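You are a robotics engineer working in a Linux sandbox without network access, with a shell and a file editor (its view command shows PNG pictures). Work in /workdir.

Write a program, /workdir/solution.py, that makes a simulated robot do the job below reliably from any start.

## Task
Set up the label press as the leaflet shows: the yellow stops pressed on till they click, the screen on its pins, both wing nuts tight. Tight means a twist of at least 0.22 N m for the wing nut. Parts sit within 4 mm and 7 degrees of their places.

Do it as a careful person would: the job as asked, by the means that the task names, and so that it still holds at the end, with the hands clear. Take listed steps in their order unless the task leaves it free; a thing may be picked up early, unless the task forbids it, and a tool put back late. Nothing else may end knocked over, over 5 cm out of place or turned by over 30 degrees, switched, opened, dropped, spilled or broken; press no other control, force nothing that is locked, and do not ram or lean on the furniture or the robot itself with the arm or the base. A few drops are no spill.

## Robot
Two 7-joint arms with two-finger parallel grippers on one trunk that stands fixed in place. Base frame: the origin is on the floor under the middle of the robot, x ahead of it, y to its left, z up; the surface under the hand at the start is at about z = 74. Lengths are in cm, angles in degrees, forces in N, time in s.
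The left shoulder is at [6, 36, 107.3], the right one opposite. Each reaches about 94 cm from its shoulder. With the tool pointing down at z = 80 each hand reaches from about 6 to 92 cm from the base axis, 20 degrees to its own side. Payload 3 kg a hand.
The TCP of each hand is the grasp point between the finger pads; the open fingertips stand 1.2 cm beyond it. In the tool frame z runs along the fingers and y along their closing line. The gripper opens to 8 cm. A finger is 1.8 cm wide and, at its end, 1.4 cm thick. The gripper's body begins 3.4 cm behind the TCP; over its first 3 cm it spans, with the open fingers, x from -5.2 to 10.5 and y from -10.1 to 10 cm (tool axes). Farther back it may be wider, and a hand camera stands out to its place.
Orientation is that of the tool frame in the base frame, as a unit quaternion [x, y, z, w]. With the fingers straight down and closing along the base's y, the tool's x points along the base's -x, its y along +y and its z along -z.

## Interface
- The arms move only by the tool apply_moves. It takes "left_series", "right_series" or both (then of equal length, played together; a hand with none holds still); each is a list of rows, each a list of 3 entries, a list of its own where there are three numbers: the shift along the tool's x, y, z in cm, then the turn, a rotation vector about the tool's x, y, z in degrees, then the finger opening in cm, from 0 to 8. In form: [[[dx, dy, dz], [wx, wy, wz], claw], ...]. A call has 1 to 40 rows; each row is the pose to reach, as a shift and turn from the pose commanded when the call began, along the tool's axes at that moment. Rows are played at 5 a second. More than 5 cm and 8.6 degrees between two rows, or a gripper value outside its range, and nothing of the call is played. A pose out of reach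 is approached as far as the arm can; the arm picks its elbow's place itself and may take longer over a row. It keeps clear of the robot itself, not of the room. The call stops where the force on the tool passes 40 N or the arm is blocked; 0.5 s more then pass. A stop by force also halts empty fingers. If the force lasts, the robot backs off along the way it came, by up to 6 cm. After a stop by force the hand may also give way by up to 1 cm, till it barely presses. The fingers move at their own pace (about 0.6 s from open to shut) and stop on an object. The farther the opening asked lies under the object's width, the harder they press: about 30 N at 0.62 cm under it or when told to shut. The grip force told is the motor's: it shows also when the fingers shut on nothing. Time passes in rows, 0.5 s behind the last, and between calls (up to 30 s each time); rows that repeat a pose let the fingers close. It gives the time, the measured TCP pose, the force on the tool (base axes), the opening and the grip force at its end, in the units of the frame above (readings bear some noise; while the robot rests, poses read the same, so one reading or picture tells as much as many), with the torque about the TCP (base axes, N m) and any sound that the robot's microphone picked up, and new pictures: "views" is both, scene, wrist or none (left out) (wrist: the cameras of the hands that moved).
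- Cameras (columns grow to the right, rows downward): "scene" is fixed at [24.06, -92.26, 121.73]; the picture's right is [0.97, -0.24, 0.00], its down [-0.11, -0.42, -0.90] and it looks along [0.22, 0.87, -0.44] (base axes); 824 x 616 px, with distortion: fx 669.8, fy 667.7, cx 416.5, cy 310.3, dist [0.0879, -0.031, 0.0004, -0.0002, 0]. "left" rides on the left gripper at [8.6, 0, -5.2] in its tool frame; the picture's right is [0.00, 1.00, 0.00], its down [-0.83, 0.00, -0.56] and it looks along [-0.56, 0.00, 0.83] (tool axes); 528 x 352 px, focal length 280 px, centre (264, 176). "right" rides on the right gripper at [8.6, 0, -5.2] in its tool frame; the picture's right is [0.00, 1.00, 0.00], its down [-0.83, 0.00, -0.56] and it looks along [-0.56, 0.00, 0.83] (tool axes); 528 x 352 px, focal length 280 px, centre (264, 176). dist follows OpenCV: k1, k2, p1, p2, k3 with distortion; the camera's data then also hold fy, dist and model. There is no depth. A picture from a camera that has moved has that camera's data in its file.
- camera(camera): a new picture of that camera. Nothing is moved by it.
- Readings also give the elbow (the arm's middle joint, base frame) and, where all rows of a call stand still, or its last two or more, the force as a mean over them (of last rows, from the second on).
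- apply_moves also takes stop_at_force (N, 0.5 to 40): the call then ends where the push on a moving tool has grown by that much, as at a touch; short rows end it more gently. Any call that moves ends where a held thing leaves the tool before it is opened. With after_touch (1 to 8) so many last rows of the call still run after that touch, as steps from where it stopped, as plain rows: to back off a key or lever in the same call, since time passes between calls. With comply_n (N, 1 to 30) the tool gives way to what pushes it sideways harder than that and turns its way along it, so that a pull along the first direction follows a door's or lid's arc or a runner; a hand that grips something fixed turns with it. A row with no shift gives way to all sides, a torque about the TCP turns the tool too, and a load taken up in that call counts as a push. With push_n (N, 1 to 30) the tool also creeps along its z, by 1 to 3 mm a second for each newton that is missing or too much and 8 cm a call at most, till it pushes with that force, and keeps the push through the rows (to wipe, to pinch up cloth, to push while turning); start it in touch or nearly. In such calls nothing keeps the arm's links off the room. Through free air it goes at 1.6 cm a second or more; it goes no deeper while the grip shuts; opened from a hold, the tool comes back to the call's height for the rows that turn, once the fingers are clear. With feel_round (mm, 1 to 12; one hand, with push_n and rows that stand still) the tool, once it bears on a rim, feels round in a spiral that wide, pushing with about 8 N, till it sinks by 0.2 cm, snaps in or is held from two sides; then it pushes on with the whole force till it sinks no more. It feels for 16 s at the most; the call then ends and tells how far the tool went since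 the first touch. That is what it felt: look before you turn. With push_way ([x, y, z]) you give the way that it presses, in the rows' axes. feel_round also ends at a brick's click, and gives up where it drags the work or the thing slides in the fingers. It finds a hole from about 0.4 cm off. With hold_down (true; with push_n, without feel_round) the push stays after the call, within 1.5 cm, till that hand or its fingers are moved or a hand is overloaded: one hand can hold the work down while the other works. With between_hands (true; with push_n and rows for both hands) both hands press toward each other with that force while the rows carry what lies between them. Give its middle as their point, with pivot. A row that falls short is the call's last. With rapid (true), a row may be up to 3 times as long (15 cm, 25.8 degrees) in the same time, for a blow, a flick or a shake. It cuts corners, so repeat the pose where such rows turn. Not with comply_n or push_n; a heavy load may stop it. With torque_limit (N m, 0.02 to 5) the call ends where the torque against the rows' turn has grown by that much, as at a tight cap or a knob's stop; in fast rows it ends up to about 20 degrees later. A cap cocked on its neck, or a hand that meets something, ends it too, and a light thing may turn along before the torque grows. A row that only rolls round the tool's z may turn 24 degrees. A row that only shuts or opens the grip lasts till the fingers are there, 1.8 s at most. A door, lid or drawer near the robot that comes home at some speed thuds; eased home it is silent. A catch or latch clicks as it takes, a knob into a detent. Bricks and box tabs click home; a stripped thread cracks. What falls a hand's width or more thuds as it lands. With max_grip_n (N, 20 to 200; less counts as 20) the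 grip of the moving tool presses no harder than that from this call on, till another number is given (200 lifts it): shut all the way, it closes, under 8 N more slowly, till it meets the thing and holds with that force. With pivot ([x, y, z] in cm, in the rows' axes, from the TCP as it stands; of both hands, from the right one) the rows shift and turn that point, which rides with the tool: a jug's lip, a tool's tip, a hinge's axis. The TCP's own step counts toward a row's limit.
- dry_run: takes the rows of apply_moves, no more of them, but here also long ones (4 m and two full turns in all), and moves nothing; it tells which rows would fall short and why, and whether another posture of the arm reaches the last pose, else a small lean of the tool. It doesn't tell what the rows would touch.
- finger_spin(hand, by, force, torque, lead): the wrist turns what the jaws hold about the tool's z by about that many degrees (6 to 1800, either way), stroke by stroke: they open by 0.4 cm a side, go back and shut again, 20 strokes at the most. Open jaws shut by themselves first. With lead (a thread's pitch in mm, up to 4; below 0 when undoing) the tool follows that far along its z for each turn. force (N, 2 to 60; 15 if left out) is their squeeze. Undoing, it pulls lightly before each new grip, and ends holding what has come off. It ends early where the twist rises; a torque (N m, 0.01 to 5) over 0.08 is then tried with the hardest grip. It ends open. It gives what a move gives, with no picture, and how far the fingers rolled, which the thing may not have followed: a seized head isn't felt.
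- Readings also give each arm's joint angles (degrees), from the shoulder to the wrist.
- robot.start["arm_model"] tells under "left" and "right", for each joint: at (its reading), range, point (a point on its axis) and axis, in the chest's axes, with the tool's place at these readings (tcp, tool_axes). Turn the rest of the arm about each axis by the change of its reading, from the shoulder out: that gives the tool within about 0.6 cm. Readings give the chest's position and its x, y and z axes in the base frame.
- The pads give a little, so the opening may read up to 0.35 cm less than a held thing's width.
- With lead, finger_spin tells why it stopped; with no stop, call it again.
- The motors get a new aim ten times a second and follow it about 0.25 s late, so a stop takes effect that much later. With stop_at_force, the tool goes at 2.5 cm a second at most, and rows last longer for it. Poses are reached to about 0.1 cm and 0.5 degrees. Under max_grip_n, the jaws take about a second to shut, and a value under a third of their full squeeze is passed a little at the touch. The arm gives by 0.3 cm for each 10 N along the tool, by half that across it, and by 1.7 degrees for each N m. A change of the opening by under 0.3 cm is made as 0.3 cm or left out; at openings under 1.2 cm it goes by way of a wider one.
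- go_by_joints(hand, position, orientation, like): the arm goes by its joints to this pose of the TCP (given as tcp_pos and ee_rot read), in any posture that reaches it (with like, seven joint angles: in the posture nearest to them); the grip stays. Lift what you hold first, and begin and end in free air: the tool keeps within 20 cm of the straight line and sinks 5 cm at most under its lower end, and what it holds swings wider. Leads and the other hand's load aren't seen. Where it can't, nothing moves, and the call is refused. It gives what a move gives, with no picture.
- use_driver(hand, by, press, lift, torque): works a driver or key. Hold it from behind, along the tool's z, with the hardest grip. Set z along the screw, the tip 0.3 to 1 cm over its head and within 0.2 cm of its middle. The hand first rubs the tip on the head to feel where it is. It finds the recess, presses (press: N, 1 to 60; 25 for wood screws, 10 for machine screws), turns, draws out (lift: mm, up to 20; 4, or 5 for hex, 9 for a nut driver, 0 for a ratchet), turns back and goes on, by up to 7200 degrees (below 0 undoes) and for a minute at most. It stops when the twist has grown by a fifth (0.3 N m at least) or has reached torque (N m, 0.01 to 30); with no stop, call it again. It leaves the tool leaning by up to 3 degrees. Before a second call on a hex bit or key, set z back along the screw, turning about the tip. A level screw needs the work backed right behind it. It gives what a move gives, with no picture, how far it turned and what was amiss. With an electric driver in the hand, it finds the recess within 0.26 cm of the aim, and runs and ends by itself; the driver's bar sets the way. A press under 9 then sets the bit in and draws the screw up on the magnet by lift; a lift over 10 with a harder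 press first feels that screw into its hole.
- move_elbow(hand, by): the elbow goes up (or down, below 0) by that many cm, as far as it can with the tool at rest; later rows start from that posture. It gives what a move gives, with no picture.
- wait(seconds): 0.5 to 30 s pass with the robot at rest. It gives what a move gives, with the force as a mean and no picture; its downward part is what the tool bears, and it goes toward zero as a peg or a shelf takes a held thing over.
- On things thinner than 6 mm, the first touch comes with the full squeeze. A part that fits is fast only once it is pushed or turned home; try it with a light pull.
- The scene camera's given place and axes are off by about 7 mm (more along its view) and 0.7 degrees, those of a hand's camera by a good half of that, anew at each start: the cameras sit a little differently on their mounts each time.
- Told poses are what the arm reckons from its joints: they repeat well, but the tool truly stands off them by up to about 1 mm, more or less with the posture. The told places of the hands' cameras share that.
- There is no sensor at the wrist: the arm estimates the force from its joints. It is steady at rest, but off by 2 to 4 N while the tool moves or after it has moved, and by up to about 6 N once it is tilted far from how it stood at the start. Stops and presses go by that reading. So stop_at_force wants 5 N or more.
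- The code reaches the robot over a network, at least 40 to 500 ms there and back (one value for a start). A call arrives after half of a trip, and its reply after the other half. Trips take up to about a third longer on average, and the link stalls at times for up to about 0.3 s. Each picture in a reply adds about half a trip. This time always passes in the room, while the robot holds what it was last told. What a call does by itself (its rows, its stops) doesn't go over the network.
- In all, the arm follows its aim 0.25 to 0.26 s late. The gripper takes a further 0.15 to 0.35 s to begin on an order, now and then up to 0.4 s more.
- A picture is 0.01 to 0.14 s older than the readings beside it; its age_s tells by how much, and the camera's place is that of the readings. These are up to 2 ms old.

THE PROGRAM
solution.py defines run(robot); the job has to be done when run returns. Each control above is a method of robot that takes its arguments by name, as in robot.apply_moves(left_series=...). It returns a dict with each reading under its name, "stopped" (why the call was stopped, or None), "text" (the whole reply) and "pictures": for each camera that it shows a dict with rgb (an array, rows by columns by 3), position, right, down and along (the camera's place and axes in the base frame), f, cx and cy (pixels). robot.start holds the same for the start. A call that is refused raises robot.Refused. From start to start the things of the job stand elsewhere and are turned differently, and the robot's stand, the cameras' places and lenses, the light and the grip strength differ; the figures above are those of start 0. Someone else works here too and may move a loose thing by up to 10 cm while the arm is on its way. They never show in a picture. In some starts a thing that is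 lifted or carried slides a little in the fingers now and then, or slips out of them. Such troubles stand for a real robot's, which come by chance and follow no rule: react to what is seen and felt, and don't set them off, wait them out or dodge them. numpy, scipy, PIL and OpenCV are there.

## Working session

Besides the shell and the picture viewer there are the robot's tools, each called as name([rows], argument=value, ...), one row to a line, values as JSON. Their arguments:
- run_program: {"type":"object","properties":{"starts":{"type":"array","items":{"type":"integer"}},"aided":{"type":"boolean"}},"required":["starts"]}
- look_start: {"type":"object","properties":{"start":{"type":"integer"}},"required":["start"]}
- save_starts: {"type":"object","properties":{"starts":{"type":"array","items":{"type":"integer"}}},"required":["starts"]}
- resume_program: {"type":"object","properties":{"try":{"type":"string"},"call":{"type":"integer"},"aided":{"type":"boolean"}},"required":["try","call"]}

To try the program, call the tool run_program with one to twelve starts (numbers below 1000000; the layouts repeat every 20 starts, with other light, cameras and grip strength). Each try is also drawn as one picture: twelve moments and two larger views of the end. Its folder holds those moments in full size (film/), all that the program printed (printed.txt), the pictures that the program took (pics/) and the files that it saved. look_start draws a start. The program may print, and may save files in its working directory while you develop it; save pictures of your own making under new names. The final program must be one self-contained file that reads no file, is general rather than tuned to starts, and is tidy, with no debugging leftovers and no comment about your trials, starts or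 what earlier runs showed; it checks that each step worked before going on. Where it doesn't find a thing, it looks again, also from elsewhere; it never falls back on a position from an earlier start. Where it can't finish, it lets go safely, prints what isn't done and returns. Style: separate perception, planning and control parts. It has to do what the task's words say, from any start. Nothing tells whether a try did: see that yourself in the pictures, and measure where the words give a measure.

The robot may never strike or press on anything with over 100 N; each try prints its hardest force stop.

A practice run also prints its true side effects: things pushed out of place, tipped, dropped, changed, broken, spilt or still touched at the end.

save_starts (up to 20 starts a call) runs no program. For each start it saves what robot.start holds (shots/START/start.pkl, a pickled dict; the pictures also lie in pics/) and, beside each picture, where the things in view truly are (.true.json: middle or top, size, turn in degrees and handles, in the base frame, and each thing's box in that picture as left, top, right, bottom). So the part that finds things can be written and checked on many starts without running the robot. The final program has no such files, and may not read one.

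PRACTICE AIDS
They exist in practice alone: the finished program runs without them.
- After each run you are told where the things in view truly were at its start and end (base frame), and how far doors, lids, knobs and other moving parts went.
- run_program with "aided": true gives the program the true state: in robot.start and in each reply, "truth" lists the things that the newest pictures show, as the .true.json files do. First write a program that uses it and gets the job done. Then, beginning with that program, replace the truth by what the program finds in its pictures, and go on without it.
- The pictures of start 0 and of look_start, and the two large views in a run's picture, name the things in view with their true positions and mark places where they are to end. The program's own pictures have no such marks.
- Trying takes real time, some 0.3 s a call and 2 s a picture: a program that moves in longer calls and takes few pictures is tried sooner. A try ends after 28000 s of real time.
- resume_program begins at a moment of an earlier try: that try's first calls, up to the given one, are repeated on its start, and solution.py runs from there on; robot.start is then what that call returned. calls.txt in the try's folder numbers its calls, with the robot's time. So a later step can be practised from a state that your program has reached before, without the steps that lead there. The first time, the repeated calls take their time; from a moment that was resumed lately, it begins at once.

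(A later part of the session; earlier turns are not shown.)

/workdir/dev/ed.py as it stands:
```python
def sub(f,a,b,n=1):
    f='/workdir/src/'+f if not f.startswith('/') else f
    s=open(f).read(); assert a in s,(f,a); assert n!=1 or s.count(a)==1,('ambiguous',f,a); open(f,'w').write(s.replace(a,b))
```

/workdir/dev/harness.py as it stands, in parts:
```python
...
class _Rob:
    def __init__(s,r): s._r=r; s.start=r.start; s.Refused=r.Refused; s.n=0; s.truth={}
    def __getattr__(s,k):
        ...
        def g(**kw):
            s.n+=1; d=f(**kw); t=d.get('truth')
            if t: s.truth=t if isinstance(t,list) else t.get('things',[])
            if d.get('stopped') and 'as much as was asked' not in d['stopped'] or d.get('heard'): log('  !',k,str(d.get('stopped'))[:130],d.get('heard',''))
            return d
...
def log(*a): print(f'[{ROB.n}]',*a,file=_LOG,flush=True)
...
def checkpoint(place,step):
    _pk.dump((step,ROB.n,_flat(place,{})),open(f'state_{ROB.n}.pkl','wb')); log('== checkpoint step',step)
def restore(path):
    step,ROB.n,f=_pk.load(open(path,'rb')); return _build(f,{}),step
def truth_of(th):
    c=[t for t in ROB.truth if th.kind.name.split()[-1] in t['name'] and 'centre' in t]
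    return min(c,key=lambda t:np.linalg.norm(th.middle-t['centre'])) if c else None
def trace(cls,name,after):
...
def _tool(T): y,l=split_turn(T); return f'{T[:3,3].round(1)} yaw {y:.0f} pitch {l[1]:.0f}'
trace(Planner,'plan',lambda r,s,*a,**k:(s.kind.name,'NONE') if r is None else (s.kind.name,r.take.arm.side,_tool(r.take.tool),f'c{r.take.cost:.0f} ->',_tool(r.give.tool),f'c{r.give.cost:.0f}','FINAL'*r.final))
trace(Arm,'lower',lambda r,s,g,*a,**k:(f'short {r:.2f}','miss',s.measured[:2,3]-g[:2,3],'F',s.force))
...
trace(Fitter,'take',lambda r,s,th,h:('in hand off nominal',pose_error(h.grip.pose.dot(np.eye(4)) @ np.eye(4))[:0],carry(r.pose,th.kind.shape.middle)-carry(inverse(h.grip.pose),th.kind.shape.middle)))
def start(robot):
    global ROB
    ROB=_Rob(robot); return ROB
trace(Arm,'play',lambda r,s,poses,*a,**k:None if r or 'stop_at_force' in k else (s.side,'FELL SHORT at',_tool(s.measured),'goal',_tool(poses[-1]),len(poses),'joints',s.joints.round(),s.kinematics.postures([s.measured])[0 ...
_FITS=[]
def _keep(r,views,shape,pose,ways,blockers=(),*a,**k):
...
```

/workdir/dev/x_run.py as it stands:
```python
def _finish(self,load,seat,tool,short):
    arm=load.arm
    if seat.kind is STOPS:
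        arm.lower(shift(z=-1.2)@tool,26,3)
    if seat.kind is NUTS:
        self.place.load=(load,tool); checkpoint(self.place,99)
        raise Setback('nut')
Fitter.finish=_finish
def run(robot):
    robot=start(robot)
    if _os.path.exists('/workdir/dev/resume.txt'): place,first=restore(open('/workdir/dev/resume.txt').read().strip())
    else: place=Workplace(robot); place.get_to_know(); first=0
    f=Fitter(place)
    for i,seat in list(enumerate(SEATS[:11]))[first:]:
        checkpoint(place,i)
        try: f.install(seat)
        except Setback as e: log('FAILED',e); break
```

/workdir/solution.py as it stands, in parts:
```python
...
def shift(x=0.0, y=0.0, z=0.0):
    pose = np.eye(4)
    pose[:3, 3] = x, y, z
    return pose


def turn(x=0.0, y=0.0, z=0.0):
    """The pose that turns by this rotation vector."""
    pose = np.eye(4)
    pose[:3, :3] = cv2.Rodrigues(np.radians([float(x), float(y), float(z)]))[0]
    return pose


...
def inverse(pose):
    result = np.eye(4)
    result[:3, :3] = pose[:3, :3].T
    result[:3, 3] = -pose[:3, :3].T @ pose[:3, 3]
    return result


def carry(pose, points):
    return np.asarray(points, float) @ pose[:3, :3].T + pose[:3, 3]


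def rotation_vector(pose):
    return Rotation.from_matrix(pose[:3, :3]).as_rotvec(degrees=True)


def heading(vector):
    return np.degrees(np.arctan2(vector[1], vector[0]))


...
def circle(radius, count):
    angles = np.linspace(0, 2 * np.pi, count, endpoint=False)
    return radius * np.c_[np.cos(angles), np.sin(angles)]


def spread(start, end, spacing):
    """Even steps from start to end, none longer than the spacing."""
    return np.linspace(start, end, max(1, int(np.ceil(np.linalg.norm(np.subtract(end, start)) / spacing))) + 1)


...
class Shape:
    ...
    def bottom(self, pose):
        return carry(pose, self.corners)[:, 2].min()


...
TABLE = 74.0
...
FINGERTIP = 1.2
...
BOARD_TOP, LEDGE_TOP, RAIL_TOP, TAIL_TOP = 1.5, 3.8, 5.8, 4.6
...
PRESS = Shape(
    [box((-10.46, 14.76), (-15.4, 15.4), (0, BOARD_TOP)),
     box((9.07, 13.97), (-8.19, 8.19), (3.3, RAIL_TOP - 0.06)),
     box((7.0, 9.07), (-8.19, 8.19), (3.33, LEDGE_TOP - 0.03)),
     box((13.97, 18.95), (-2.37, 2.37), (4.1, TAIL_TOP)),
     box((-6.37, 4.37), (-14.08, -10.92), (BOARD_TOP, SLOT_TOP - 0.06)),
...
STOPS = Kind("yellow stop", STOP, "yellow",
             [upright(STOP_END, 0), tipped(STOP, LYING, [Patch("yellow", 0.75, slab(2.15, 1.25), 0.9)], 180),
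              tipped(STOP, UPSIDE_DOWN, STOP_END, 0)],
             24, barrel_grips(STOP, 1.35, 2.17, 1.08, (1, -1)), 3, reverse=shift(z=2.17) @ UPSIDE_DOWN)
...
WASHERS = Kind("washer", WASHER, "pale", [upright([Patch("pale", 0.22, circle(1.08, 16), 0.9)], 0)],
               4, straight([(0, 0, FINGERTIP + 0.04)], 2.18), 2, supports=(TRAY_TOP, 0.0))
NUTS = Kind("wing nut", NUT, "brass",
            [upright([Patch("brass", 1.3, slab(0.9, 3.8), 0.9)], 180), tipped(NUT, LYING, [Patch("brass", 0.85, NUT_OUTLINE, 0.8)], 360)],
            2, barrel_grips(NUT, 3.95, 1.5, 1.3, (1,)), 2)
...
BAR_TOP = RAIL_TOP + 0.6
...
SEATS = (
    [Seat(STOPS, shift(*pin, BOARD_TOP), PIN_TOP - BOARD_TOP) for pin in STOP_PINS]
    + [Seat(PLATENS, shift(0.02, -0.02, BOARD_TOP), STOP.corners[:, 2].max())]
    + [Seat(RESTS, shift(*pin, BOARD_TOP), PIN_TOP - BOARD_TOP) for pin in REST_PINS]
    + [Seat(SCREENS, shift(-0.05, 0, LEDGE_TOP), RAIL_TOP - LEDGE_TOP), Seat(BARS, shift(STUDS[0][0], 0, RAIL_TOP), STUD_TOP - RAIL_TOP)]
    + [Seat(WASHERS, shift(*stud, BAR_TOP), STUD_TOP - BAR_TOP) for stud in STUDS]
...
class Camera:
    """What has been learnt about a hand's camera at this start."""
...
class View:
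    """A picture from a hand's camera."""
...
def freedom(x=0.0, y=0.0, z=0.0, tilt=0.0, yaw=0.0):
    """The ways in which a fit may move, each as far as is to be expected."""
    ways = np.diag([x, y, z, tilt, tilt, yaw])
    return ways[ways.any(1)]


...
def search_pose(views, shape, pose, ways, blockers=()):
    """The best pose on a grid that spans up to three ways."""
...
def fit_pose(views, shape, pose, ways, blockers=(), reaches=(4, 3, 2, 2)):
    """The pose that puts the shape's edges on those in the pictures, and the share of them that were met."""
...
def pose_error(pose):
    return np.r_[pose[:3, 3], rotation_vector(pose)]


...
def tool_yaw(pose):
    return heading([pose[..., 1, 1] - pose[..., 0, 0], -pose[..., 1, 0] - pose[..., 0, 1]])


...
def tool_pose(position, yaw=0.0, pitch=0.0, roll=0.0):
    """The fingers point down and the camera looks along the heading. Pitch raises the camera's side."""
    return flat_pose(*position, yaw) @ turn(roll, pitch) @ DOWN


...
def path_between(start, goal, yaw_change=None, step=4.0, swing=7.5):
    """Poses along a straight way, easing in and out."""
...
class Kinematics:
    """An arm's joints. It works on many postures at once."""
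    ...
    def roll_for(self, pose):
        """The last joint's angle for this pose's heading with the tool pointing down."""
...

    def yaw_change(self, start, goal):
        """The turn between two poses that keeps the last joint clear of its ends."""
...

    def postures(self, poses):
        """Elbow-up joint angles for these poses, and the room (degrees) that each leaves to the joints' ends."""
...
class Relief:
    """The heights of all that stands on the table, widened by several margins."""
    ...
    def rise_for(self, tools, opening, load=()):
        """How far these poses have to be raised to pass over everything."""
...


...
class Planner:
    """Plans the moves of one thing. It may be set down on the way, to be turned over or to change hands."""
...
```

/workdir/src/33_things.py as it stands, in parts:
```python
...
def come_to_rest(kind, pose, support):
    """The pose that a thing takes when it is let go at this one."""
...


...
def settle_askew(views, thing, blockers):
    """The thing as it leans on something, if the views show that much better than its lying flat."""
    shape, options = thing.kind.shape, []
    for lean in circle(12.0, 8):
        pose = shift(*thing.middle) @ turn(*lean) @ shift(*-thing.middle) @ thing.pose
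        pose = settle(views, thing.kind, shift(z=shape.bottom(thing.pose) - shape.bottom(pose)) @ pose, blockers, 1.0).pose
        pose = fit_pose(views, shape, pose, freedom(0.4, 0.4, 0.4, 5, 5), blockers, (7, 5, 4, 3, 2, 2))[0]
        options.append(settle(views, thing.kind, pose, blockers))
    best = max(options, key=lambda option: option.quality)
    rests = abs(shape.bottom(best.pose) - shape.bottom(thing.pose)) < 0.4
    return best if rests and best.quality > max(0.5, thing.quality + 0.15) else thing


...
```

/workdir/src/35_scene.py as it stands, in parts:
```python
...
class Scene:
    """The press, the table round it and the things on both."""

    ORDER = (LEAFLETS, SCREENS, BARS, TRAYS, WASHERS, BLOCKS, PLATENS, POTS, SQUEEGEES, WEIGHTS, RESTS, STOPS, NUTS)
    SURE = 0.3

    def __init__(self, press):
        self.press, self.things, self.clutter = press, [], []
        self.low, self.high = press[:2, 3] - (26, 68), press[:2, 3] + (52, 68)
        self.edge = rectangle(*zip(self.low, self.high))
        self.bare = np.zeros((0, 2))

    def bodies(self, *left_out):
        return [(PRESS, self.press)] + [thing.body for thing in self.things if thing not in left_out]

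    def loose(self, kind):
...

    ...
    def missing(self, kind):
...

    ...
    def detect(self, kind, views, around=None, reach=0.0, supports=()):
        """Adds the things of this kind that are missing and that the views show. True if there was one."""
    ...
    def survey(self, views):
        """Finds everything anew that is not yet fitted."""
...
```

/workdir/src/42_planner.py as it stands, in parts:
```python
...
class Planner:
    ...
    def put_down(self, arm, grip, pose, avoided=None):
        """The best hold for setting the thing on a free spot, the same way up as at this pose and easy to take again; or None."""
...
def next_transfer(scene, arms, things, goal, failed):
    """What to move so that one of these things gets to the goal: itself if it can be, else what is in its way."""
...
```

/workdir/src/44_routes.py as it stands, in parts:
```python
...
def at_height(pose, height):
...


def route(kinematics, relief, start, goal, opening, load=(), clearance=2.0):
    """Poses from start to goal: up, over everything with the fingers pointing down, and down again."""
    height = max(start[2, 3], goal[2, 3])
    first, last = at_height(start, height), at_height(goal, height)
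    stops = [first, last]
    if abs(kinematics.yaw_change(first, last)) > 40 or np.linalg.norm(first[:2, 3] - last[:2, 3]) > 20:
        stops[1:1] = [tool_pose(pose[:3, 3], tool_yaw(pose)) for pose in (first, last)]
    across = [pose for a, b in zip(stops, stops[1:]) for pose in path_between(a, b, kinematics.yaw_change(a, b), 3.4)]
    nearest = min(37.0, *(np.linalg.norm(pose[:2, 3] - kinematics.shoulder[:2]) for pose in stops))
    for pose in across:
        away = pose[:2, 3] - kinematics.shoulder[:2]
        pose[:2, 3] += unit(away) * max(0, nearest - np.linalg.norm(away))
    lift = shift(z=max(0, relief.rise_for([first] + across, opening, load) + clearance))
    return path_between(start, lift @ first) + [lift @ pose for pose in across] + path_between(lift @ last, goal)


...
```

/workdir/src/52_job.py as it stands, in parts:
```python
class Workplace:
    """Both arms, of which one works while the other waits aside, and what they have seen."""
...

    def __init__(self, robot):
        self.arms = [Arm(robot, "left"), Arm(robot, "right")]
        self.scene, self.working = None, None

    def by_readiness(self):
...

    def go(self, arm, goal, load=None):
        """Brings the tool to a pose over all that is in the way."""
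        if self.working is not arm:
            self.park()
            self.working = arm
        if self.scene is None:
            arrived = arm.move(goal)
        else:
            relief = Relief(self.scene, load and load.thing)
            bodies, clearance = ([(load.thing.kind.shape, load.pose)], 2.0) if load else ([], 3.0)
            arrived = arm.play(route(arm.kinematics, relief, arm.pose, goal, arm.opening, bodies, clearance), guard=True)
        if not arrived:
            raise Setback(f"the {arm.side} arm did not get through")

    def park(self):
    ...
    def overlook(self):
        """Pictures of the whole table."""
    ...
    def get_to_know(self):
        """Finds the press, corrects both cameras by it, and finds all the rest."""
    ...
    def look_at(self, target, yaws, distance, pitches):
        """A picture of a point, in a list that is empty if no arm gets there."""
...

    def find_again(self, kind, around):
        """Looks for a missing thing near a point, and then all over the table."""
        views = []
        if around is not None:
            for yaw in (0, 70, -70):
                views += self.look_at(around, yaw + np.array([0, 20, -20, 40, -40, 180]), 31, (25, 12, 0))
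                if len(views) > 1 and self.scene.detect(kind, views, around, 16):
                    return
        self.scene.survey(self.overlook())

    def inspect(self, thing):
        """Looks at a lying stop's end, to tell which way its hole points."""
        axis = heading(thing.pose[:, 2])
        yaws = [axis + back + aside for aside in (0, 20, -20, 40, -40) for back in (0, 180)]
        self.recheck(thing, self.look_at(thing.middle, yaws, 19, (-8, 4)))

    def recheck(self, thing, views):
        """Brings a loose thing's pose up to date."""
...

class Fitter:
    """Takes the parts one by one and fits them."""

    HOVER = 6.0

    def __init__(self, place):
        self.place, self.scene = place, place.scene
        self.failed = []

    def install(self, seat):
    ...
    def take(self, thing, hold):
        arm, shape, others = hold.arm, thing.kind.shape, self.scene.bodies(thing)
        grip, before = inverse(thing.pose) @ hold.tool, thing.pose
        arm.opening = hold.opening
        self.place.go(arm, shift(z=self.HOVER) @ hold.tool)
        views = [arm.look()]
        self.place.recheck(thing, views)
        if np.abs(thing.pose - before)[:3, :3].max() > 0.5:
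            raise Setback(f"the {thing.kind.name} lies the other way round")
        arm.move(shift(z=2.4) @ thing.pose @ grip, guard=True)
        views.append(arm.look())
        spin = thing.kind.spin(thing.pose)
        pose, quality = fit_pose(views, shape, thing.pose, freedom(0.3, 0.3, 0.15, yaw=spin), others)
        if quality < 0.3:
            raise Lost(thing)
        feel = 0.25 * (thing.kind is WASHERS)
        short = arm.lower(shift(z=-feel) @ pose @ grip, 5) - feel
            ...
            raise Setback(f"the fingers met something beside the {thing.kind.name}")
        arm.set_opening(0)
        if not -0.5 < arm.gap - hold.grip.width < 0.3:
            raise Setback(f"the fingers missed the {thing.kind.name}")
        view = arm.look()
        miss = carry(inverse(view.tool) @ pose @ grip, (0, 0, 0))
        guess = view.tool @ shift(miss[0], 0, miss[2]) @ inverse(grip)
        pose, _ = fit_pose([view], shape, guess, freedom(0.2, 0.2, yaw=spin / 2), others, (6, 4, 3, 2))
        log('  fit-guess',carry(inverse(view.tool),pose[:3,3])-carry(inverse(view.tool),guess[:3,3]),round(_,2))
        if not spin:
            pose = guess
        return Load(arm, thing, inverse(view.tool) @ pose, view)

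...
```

View /tmp/a.png

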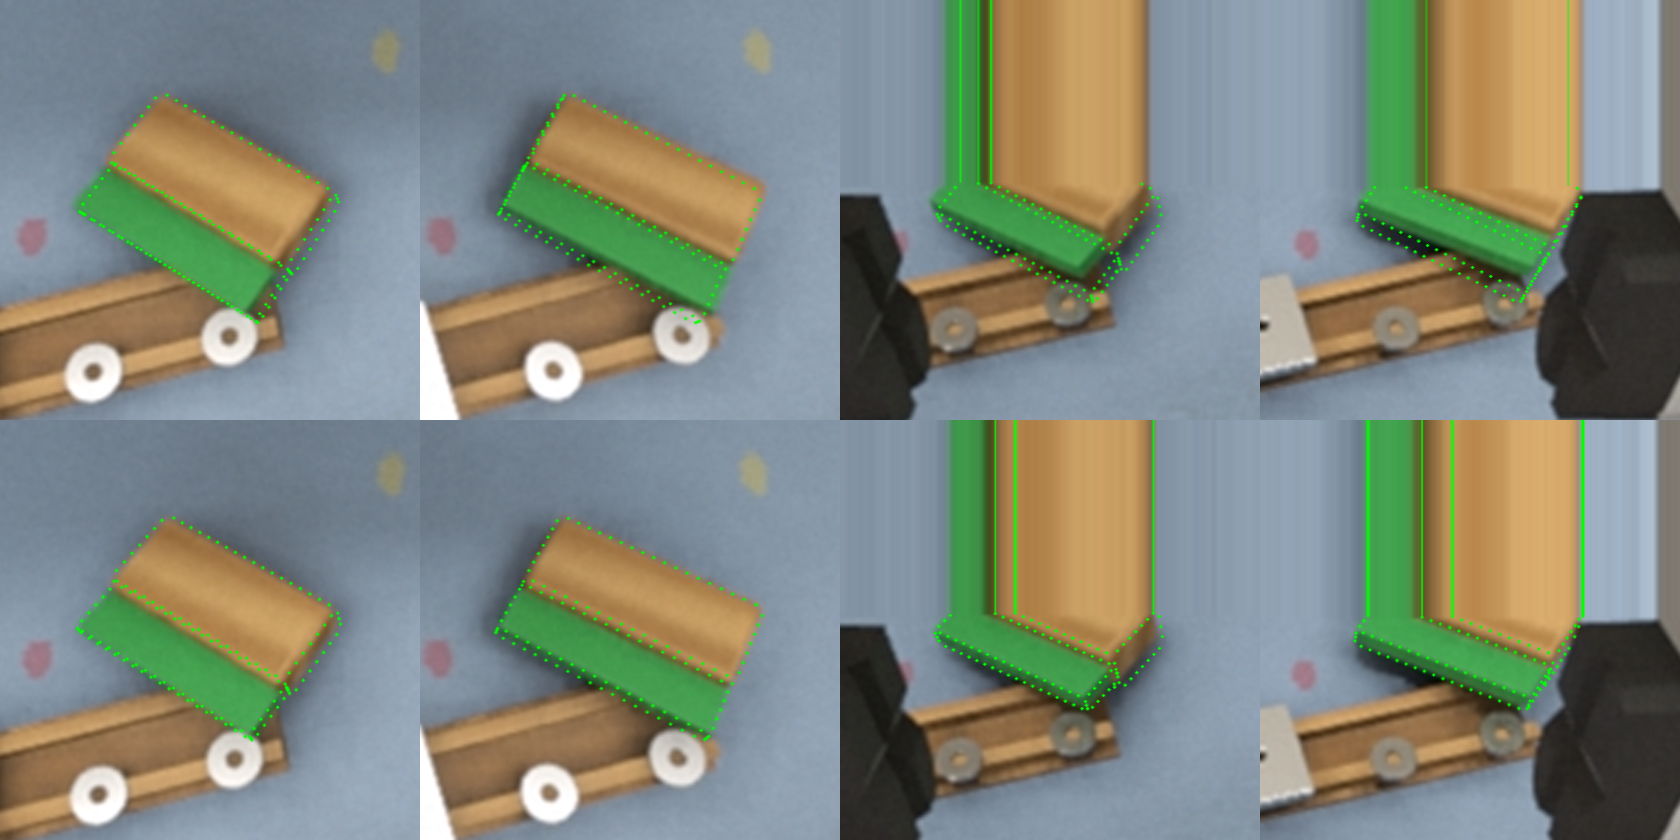

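```bash
cd /workdir && cat > /tmp/e.py <<'EOF'
exec(open('/workdir/dev/ed.py').read())
sub('33_things.py','thing.quality + 0.15)','thing.quality + 0.1)')
sub('44_routes.py','''    lift = shift(z=max(0, relief.rise_for([first] + across, opening, load) + clearance))
''','''    lift = shift(z=max(0, relief.rise_for([first] + across, opening, load) + clearance))
''')
sub('35_scene.py','''    def bodies(self, *left_out):''','''    def forget(self, thing):
        self.things = [other for other in self.things if other is not thing]

    def bodies(self, *left_out):''')
EOF
python3 /tmp/e.py
cat > src/50_control.py <<'EOF'

# ======================================================================================
# Control
# ======================================================================================

class Setback(Exception):
    """A step did not go as planned."""


class Lost(Setback):
    """A thing is not where it was thought to be."""

    def __init__(self, thing, around=None):
        super().__init__(f"the {thing.kind.name} is not where it was")
        self.thing, self.around = thing, thing.middle if around is None else around


class Arm:
    """One arm. It keeps track of the pose that it was last told, since all moves count from that."""

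    def __init__(self, robot, side):
        self.robot, self.side = robot, side
        self.outward = 1 if side == "left" else -1
        self.camera = Camera()
        chest = shift(*robot.start["chest position"])
        chest[:3, :3] = np.array(robot.start["chest axes"]).T
        self.kinematics = Kinematics(robot.start["arm_model"][side], chest)
        self.skew, self.heard = np.zeros(3), ""
        self.read(robot.start)
        self.pose, self.opening = self.measured.copy(), min(8.0, self.gap)

    def read(self, reply):
        self.measured = shift(*(reply[self.side + "_tcp_pos"] + self.skew))
        self.measured[:3, :3] = Rotation.from_quat(reply[self.side + "_ee_rot"]).as_matrix()
        self.gap = reply[self.side + "_finger_gap"]
        self.joints = np.array(reply[self.side + "_joint angles"])
        self.heard += str(reply.get("heard") or "")
        return reply.get("stopped")

    def rebase(self, offset):
        """Shifts all of this arm's poses, so that both arms agree on where things are."""
        self.camera.bias = shift(*offset) @ self.camera.bias
        self.skew, self.pose, self.measured = self.skew + offset, shift(*offset) @ self.pose, shift(*offset) @ self.measured

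    def play(self, poses, **options):
        """Goes through the poses. Gives what stopped the tool, or None."""
        for first in range(0, len(poses), 40):
            part = poses[first:first + 40]
            moves = inverse(self.pose) @ part
            rows = [[move[:3, 3].tolist(), rotation_vector(move).tolist(), float(self.opening)] for move in moves]
            stopped = self.read(self.robot.apply_moves(**{self.side + "_series": rows}, **options))
            self.pose = self.measured.copy() if stopped else part[-1]
            if stopped:
                return stopped
        return None

    def arrived(self):
        miss = pose_error(inverse(self.pose) @ self.measured)
        return np.linalg.norm(miss[:3]) < 0.7 and np.linalg.norm(miss[3:]) < 2.5

    def travel(self, poses):
        """Goes through free air."""
        stopped = self.play(poses) if poses else None
        if not stopped and not self.arrived():
            self.read(self.robot.wait(seconds=1.0))
        if stopped or not self.arrived():
            self.pose = self.measured.copy()
            raise Setback(f"the {self.side} arm did not get through")

    def move(self, goal, step=4.0):
        self.travel(path_between(self.pose, goal, self.kinematics.yaw_change(self.pose, goal), step))

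    def raise_elbow(self):
        """The elbow sags as the wrist rolls, and that takes up the arm's reach."""
        if abs(self.joints[2]) > 25:
            self.read(self.robot.move_elbow(hand=self.side, by=20))

    def set_opening(self, opening):
        self.opening = float(np.clip(opening, 0, 8))
        self.play([self.pose])

    def lower(self, goal, force, slow=0.6):
        """Comes gently down to a pose, slowly over the last stretch. Gives how far above it a touch stopped the tool."""
        near = shift(z=slow) @ goal
        poses = path_between(self.pose, near, step=0.45) if self.pose[2, 3] > near[2, 3] else []
        poses += path_between(poses[-1] if poses else self.pose, goal, step=0.1)
        self.play(poses or [goal], stop_at_force=force)
        return self.measured[2, 3] - goal[2, 3]

    def spin(self, axis, angle, step, **options):
        """Turns clockwise about an upright axis through a point. Gives what stopped the tool, or None."""
        centre = shift(*axis)
        return self.play([centre @ turn(z=-part) @ inverse(centre) @ self.pose for part in spread(0, angle, step)[1:]], **options)

    def release(self, opening):
        """Stops pressing, lets go and draws the fingers straight up."""
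        self.play([self.measured])
        self.set_opening(opening)
        self.move(shift(z=3.0) @ self.pose, step=1.0)

    def look(self):
        """A new picture. The camera's place also tells most finely where the tool stands."""
        view = View(self.robot.camera(camera=self.side)["pictures"][self.side], self.camera, self.gap)
        change = 0.5 * (view.tool[:3, 3] - self.measured[:3, 3])
        self.skew = self.skew + change
        self.measured[:3, 3] += change
        self.pose = view.tool
        return view
EOF
python3 - <<'EOF'
s=open('/workdir/src/52_job.py').read()
w=s[:s.index('class Fitter:')]
w=w.replace('''        if self.scene is None:
            arrived = arm.move(goal)
        else:
            relief = Relief(self.scene, load and load.thing)
            bodies, clearance = ([(load.thing.kind.shape, load.pose)], 2.0) if load else ([], 3.0)
            arrived = arm.play(route(arm.kinematics, relief, arm.pose, goal, arm.opening, bodies, clearance), guard=True)
        if not arrived:
            raise Setback(f"the {arm.side} arm did not get through")
''','''        if self.scene is None:
            return arm.move(goal)
        relief = Relief(self.scene, load and load.thing)
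        bodies, clearance = ([(load.thing.kind.shape, load.pose)], 2.0) if load else ([], 3.0)
        arm.travel(route(arm.kinematics, relief, arm.pose, goal, arm.opening, bodies, clearance))
        arm.raise_elbow()
''')
a=w.index('    def find_again'); b=w.index('    def inspect')
w=w[:a]+'''    def look_near(self, kind, around):
        """Looks for a missing thing on the table and on the press near a point. True if it is there."""
        views = []
        for yaw in (0, 70, -70):
            views += self.look_at(around, yaw + np.array([0, 20, -20, 40, -40, 180]), 31, (25, 12, 0))
            if len(views) > 1 and self.scene.detect(kind, views, around, 16):
                return True
        return bool(views) and self.scene.detect(kind, views, around, 16, Scene.LEVELS)

    def find_again(self, kind, around=None):
        """Looks for a missing thing near a point, then all over the table, and then on and behind the press."""
        if around is not None and self.look_near(kind, around):
            return
        self.scene.survey(self.overlook())
        for x, y in self.NOOKS:
            if not self.scene.missing(kind) or self.look_near(kind, carry(self.scene.press, (x, y, 2))):
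                return

'''+w[b:]
w=w.replace('''
    def __init__(self, robot):
        self.arms''','''    NOOKS = [(0, 0), (17, 10), (17, -10)]

    def __init__(self, robot):
        self.arms''')
open('/workdir/src/52_job.py','w').write(w.rstrip()+'\n')
exec(open('/workdir/dev/ed.py').read())
sub('35_scene.py','''    SURE = 0.3
''','''    LEVELS = (BOARD_TOP, LEDGE_TOP - 0.1, RAIL_TOP, BAR_TOP)
    SURE = 0.3
''')
EOF
cat > src/36_in_hand.py <<'EOF'


# ---- A thing between the fingers ----

def pose_in_hand(view, shape, guess):
    """Where a view shows a held thing, in the tool frame, and how well. It can only move in the plane of the pads."""
    x, y, z = view.tool[:3, :3].T
    pose, swing = view.tool @ guess, min(12.0, 30 / shape.radius)
    ways = np.array([np.r_[0.5 * x, 0, 0, 0], np.r_[0.9 * z, 0, 0, 0], np.r_[0, 0, 0, swing * y]])
    ways[2, :3] = np.cross(np.radians(ways[2, 3:]), pose[:3, 3] - view.tool[:3, 3])
    pose, quality = fit_pose([view], shape, search_pose([view], shape, pose, ways), 0.3 * ways, reaches=(4, 3, 2, 2))
    return inverse(view.tool) @ pose, quality
EOF
cat > src/54_fitter.py <<'EOF'


@dataclass
class Load:
    """A thing in a hand: how it was taken, its pose in the tool frame, and the first picture of it there."""
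    thing: Thing
    hold: Hold
    pose: np.ndarray
    view: View


class Fitter:
    """Takes the parts one by one and fits them."""

    HOVER = 6.0
    SEARCH = np.vstack([(0, 0), circle(0.16, 5), circle(0.32, 9)])

    def __init__(self, place):
        self.place, self.scene = place, place.scene
        self.failed, self.load = [], None

    def install(self, seat):
        """Fits one part, with new tries after each setback."""
        trouble = None
        for _ in range(14):
            try:
                if trouble:
                    self.recover(trouble)
                    trouble = None
                if self.advance(seat):
                    return
            except Setback as setback:
                trouble = setback
        raise trouble or Setback(f"the {seat.kind.name} could not be brought to its place")

    def advance(self, seat):
        """Makes the next transfer on the way to filling a seat. True if that filled it."""
        if not self.scene.loose(seat.kind):
            self.place.find_again(seat.kind)
        transfer = next_transfer(self.scene, self.place.by_readiness(), self.scene.loose(seat.kind),
                                 self.scene.press @ seat.pose, self.failed)
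        if transfer is None:
            self.scene.survey(self.place.overlook())
            raise Setback(f"no {seat.kind.name} was found where it can be taken")
        if transfer.thing.kind is STOPS and transfer.thing.certainty < 1 and not transfer.take.grip.rough:
            if self.place.inspect(transfer.thing):
                return False
        self.failed.append(transfer.take)
        self.take(transfer.thing, transfer.take)
        self.failed.pop()
        if transfer.final:
            self.mount(transfer.give, seat)
        else:
            self.set_down(transfer.give)
        return transfer.final

    def recover(self, trouble):
        """Frees the hand, and finds what went astray."""
        lost = trouble if isinstance(trouble, Lost) else None
        if self.load:
            try:
                self.put_away()
            except Lost as slipped:
                lost = slipped
        if lost:
            self.scene.forget(lost.thing)
            self.place.find_again(lost.thing.kind, lost.around)

    def put_away(self):
        """Sets what is in the hand on a free spot."""
        load, arm = self.load, self.load.hold.arm
        self.check_grip()
        planner = Planner(self.scene, [arm], load.thing)
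        hold = planner.put_down(arm, load.hold.grip, arm.pose @ inverse(load.hold.grip.pose))
        load.thing.certainty = 0.0
        self.set_down(hold or load.hold)

    def take(self, thing, hold):
        arm, shape, others = hold.arm, thing.kind.shape, self.scene.bodies(thing)
        thing.pose = before = hold.tool @ inverse(hold.grip.pose)
        arm.opening = hold.opening
        self.place.go(arm, shift(z=self.HOVER) @ hold.tool)
        views = [arm.look()]
        self.place.recheck(thing, views)
        if np.abs(thing.pose - before)[:3, :3].max() > 0.5:
            raise Setback(f"the {thing.kind.name} lies the other way round")
        if arm.lower(shift(z=2.4) @ thing.pose @ hold.grip.pose, 9, slow=0) > 0.4:
            raise Lost(thing)
        views.append(arm.look())
        spin = thing.kind.spin(thing.pose)
        pose, quality = fit_pose(views, shape, thing.pose, freedom(0.3, 0.3, 0.15, yaw=spin), others)
        log('  pre-grip q', round(quality, 2))
        if quality < Scene.SURE:
            raise Lost(thing)
        feel = 0.25 * (thing.kind is WASHERS)
        if arm.lower(shift(z=-feel) @ pose @ hold.grip.pose, 5) > feel + 0.3:
            arm.release(hold.opening)
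            raise Lost(thing)
        arm.set_opening(0)
        view = arm.look()
        miss = carry(inverse(view.tool) @ pose @ hold.grip.pose, (0, 0, 0))
        guess = view.tool @ shift(miss[0], 0, miss[2]) @ inverse(hold.grip.pose)
        pose, quality = fit_pose([view], shape, guess, freedom(0.2, 0.2, yaw=spin / 2), others, (6, 4, 3, 2))
        log('  fit-guess', carry(inverse(view.tool), pose[:3, 3]) - carry(inverse(view.tool), guess[:3, 3]), round(quality, 2))
        held = arm.gap > 0.5 if hold.grip.rough else -0.5 < arm.gap - hold.grip.width < 0.3 and quality > 0.15
        if not held:
            arm.release(hold.opening)
            raise Lost(thing)
        self.load = Load(thing, hold, inverse(view.tool) @ (pose if spin and not hold.grip.rough else guess), view)

    def check_grip(self, around=None):
        """Makes sure that the fingers still hold something."""
        load, arm = self.load, self.load.hold.arm
        arm.read(arm.robot.wait(seconds=0.5)) if around is not None else None
        if arm.gap < 0.25:
            self.load = None
            raise Lost(load.thing, np.r_[arm.pose[:2, 3], TABLE + 1])

    def carry_to(self, tool):
        """Brings the load to a pose, and takes a picture there."""
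        load, arm = self.load, self.load.hold.arm
        try:
            self.place.go(arm, tool, load)
        except Setback:
            arm.read(arm.robot.wait(seconds=1.0))
            self.check_grip()
            raise
        self.check_grip()
        return arm.look()

    def follow_slide(self, view):
        """Compares the load with its first picture."""
        load, shape = self.load, self.load.thing.kind.shape
        first, q0 = pose_in_hand(load.view, shape, load.pose)
        now, q1 = pose_in_hand(view, shape, load.pose)
        log('  slide', carry(now, shape.middle) - carry(first, shape.middle), rotation_vector(now @ inverse(first))[1].round(1), round(q0, 2), round(q1, 2),
            'first', carry(first, shape.middle) - carry(load.pose, shape.middle), rotation_vector(first @ inverse(load.pose))[1].round(1), 'gap', round(view.opening - load.view.opening, 2))
        view.load = [(shape, view.tool @ load.pose)]

    def set_down(self, hold):
        load, arm = self.load, hold.arm
        tool = shift(z=TABLE - load.thing.kind.shape.bottom(hold.tool @ load.pose)) @ hold.tool
        self.follow_slide(self.carry_to(shift(z=self.HOVER) @ tool))
        short = arm.lower(shift(z=-0.1) @ tool, 5)
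        self.check_grip()
        if short > 1.3:
            self.scene.survey([arm.look()]) if False else None
            raise Setback(f"the place for the {load.thing.kind.name} is taken")
        load.thing.pose, self.load = come_to_rest(load.thing.kind, arm.measured @ load.pose, TABLE), None
        arm.release(hold.opening)

    def mount(self, hold, seat):
        load, arm, thing = self.load, hold.arm, self.load.thing
        target = inverse(self.scene.press) @ hold.tool @ inverse(hold.grip.pose)
        if seat.kind is NUTS:
            target = target @ turn(z=arm.kinematics.roll_for(hold.tool) + Wrench.REACH)
        tool = self.scene.press @ target @ inverse(load.pose)
        views = [self.carry_to(shift(z=seat.guided + 5.0) @ tool)]
        self.follow_slide(views[0])
        arm.lower(shift(z=seat.guided + 1.2) @ tool, 9, slow=0)
        self.check_grip()
        views.append(arm.look())
        self.follow_slide(views[1])
        press, quality = fit_pose(views, PRESS, self.scene.press, freedom(0.3, 0.3, 0.2, yaw=0.3), self.scene.bodies(thing)[1:])
        log('  press', press[:3, 3] - self.scene.press[:3, 3], round(quality, 2))
        tool = press @ target @ inverse(load.pose)
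        if not any(self.insert(shift(*offset) @ tool, seat) for offset in self.SEARCH):
            raise Setback(f"the {thing.kind.name} does not go into its place")
        thing.pose, self.load = self.scene.press @ target, None
        if seat.kind is NUTS:
            Wrench(arm, press @ seat.pose).tighten()
        else:
            arm.release(hold.opening)
            self.confirm(thing, arm)
        thing.fitted = True

    def insert(self, tool, seat):
        """One try at bringing the load home. True if it went."""
        arm, above = self.load.hold.arm, shift(z=seat.guided + 0.3) @ tool
        arm.play(path_between(arm.pose, at_height(arm.pose, above[2, 3]), step=0.45) + [above])
        if seat.kind is NUTS:
            arm.lower(tool, 7, seat.guided)
            return Wrench(arm, arm.pose @ self.load.pose).engage()
        arm.heard, short = "", seat.guided + 0.3
        for _ in range(3):
            before, short = short, arm.lower(at_height(arm.pose, tool[2, 3]), 12, seat.guided)
            self.check_grip()
            if short < 0.45:
                return seat.kind is not STOPS or self.press_home(arm)
            if short > before - 0.05:
                break
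        return False

    @staticmethod
    def press_home(arm):
        """Pushes a stop till it clicks."""
        for force in (28, 35):
            if "snap" not in arm.heard:
                arm.lower(shift(z=-1.3) @ arm.measured, force, slow=1.3)
        return "snap" in arm.heard

    def confirm(self, thing, arm):
        """Makes sure by sight that a part stands in its place."""
        views = [arm.look()]
        arm.move(shift(z=4) @ arm.pose)
        views.append(arm.look())
        pose, quality = fit_pose(views, thing.kind.shape, thing.pose, freedom(0.3, 0.3, 0.3), self.scene.bodies(thing), (6, 4, 3, 2))
        log('  confirm', pose[:3, 3] - thing.pose[:3, 3], round(quality, 2))


class Wrench:
    """Turns a wing nut down its stud."""

    REACH = 100.0
    TORQUE = 0.5

    def __init__(self, arm, nut):
        self.arm, self.axis = arm, nut[:3, 3]

    def engage(self):
        """Starts the held nut on its thread. True if a light pull then shows it to be fast."""
        arm = self.arm
        arm.play([shift(z=-0.12) @ arm.measured])
        jammed = arm.spin(self.axis, 2 * self.REACH, 8, torque_limit=self.TORQUE)
        arm.play([arm.measured])
        start = arm.pose
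        fast = arm.play(path_between(start, shift(z=0.5) @ start, step=0.1), stop_at_force=7)
        log('  engage', jammed, bool(fast), arm.measured[2, 3] - start[2, 3], start[2, 3] - self.axis[2])
        if fast and not jammed:
            arm.play([start])
            return True
        arm.spin(self.axis, -self.REACH - arm.kinematics.roll_for(arm.pose), 8)
        return False

    def stroke(self, angle, step):
        """True if the nut's twist stopped the stroke."""
        return "torque" in (self.arm.spin(self.arm.pose[:3, 3], angle, step, torque_limit=self.TORQUE) or "")

    def tighten(self):
        """The open fingers push the wings round, half a turn at a time, till the twist stops them twice in a row."""
        arm, play = self.arm, 67.0
        arm.set_opening(5.4)
        arm.move(tool_pose(self.axis + (0, 0, FINGERTIP + 0.6), tool_yaw(arm.pose)))
        for _ in range(18):
            roll = arm.kinematics.roll_for(arm.pose)
            back = play + 180 * (roll - play > 40)
            arm.spin(arm.pose[:3, 3], -back, 22)
            arm.set_opening(2.2)
            tight = self.stroke(self.REACH - roll + back, 12) and self.stroke(45, 3)
            log('  stroke', _, round(roll), tight, round(tool_yaw(arm.pose)))
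            if tight:
                return arm.release(3.2)
            arm.set_opening(5.4)
            play = 20.0
        arm.release(5.4)
        raise Setback("the wing nut does not get tight")
EOF
python3 - <<'EOF'
exec(open('/workdir/dev/ed.py').read())
sub('52_job.py','''        """Looks at a lying stop's end, to tell which way its hole points."""
        axis = heading(thing.pose[:, 2])
        yaws = [axis + back + aside for aside in (0, 20, -20, 40, -40) for back in (0, 180)]
        self.recheck(thing, self.look_at(thing.middle, yaws, 19, (-8, 4)))
''','''        """Looks at a stop's end, to tell which way its hole points. True if that is the other way than was thought."""
        axis = thing.pose[:3, 2]
        yaws = [heading(axis) + back + aside for aside in (0, 20, -20, 40, -40) for back in (0, 180)]
        views = self.look_at(thing.middle, yaws, 19, (-8, 4) if abs(axis[2]) < 0.5 else (20, 8))
        if views:
            self.recheck(thing, views)
        return axis @ thing.pose[:3, 2] < 0
''')
sub('54_fitter.py','''            self.scene.survey([arm.look()]) if False else None
''','')
sub('54_fitter.py','''        arm.read(arm.robot.wait(seconds=0.5)) if around is not None else None
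''','')
sub('54_fitter.py','check_grip(self, around=None)','check_grip(self)')
h=open('/workdir/dev/harness.py').read()
a=h.index("trace(Planner,'plan'"); b=h.index("def start(robot)")
h=h[:a]+'''trace(None,'next_transfer',lambda r,*a,**k:('NONE',) if r is None else (r.thing.kind.name,'ROUGH'*r.take.grip.rough,r.take.arm.side,_tool(r.take.tool),f'c{r.take.cost:.0f} ->',_tool(r.give.tool),f'c{r.give.cost:.0f}','FINAL'*r.final))
def _F(s): return np.array(ROB.last[s.side+'_ft_force'])
trace(Arm,'lower',lambda r,s,g,f,*a,**k:None if f==9 and abs(r)<.15 else (f,f'short {r:.2f}','miss',s.measured[:2,3]-g[:2,3],'F',_F(s)))
trace(Arm,'set_opening',lambda r,s,o,**k:None if o>0 else (round(float(o),2),'gap',s.gap,'grip',ROB.last.get(s.side+'_gripper_force')))
trace(Workplace,'recheck',lambda r,s,th,v:(th.kind.name,f'q {th.quality:.2f} cert {th.certainty:.1f}',th.middle,(truth_of(th) or {}).get('centre')))
trace(Fitter,'take',lambda r,s,th,h:('in hand off nominal',carry(s.load.pose,th.kind.shape.middle)-carry(inverse(h.grip.pose),th.kind.shape.middle)))
for _n in('mount','set_down','advance','put_away'): trace(Fitter,_n,lambda *a,**k:None)
trace(Fitter,'insert',lambda r,*a,**k:None if r else ('MISSED',))
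trace(Workplace,'look_near',lambda r,s,k,a:(k.name,a,r,[t.middle for t in s.scene.loose(k)]))
trace(Workplace,'overlook',lambda r,s:())
'''+h[b:]
a=h.index("trace(Arm,'play'"); b=h.index("_FITS=[]")
h=h[:a]+'''def _travel(f):
    def g(s,poses):
        try: return f(s,poses)
        except Setback:
            log(s.side,'FELL SHORT at',_tool(s.measured),'goal',_tool(poses[-1]),len(poses),'joints',s.joints.round(),s.kinematics.postures([s.measured])[0][0].round()); raise
    return g
Arm.travel=_travel(Arm.travel)
'''+h[b:]
h=h.replace("s.n+=1; d=f(**kw);","s.n+=1; d=f(**kw); s.last=d if 'left_tcp_pos' in d else s.last;").replace("s.truth={}","s.truth={}; s.last=r.start")
h=h.replace("if d.get('stopped') and","if k=='move_elbow': log('elbow',np.array(d[kw['hand']+'_joint angles']).round())\n            if d.get('stopped') and")
open('/workdir/dev/harness.py','w').write(h)
open('/workdir/dev/x_run.py','w').write('''def run(robot):
    robot=start(robot)
    if _os.path.exists('/workdir/dev/resume.txt'): place,first=restore(open('/workdir/dev/resume.txt').read().strip())
    else: place=Workplace(robot); place.get_to_know(); first=0
    f=Fitter(place)
    for i,seat in list(enumerate(SEATS))[first:]:
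        checkpoint(place,i)
        try: f.install(seat)
        except Setback as e: log('FAILED',e); print('FAILED',i,e); break
    else: log('ALL DONE'); print('ALL DONE')
    place.park()
''')
EOF
python3 dev/build.py dev/harness.py dev/x_run.py && python3 -m pyflakes solution.py 2>/dev/null | head
```

```text
(no output)
```

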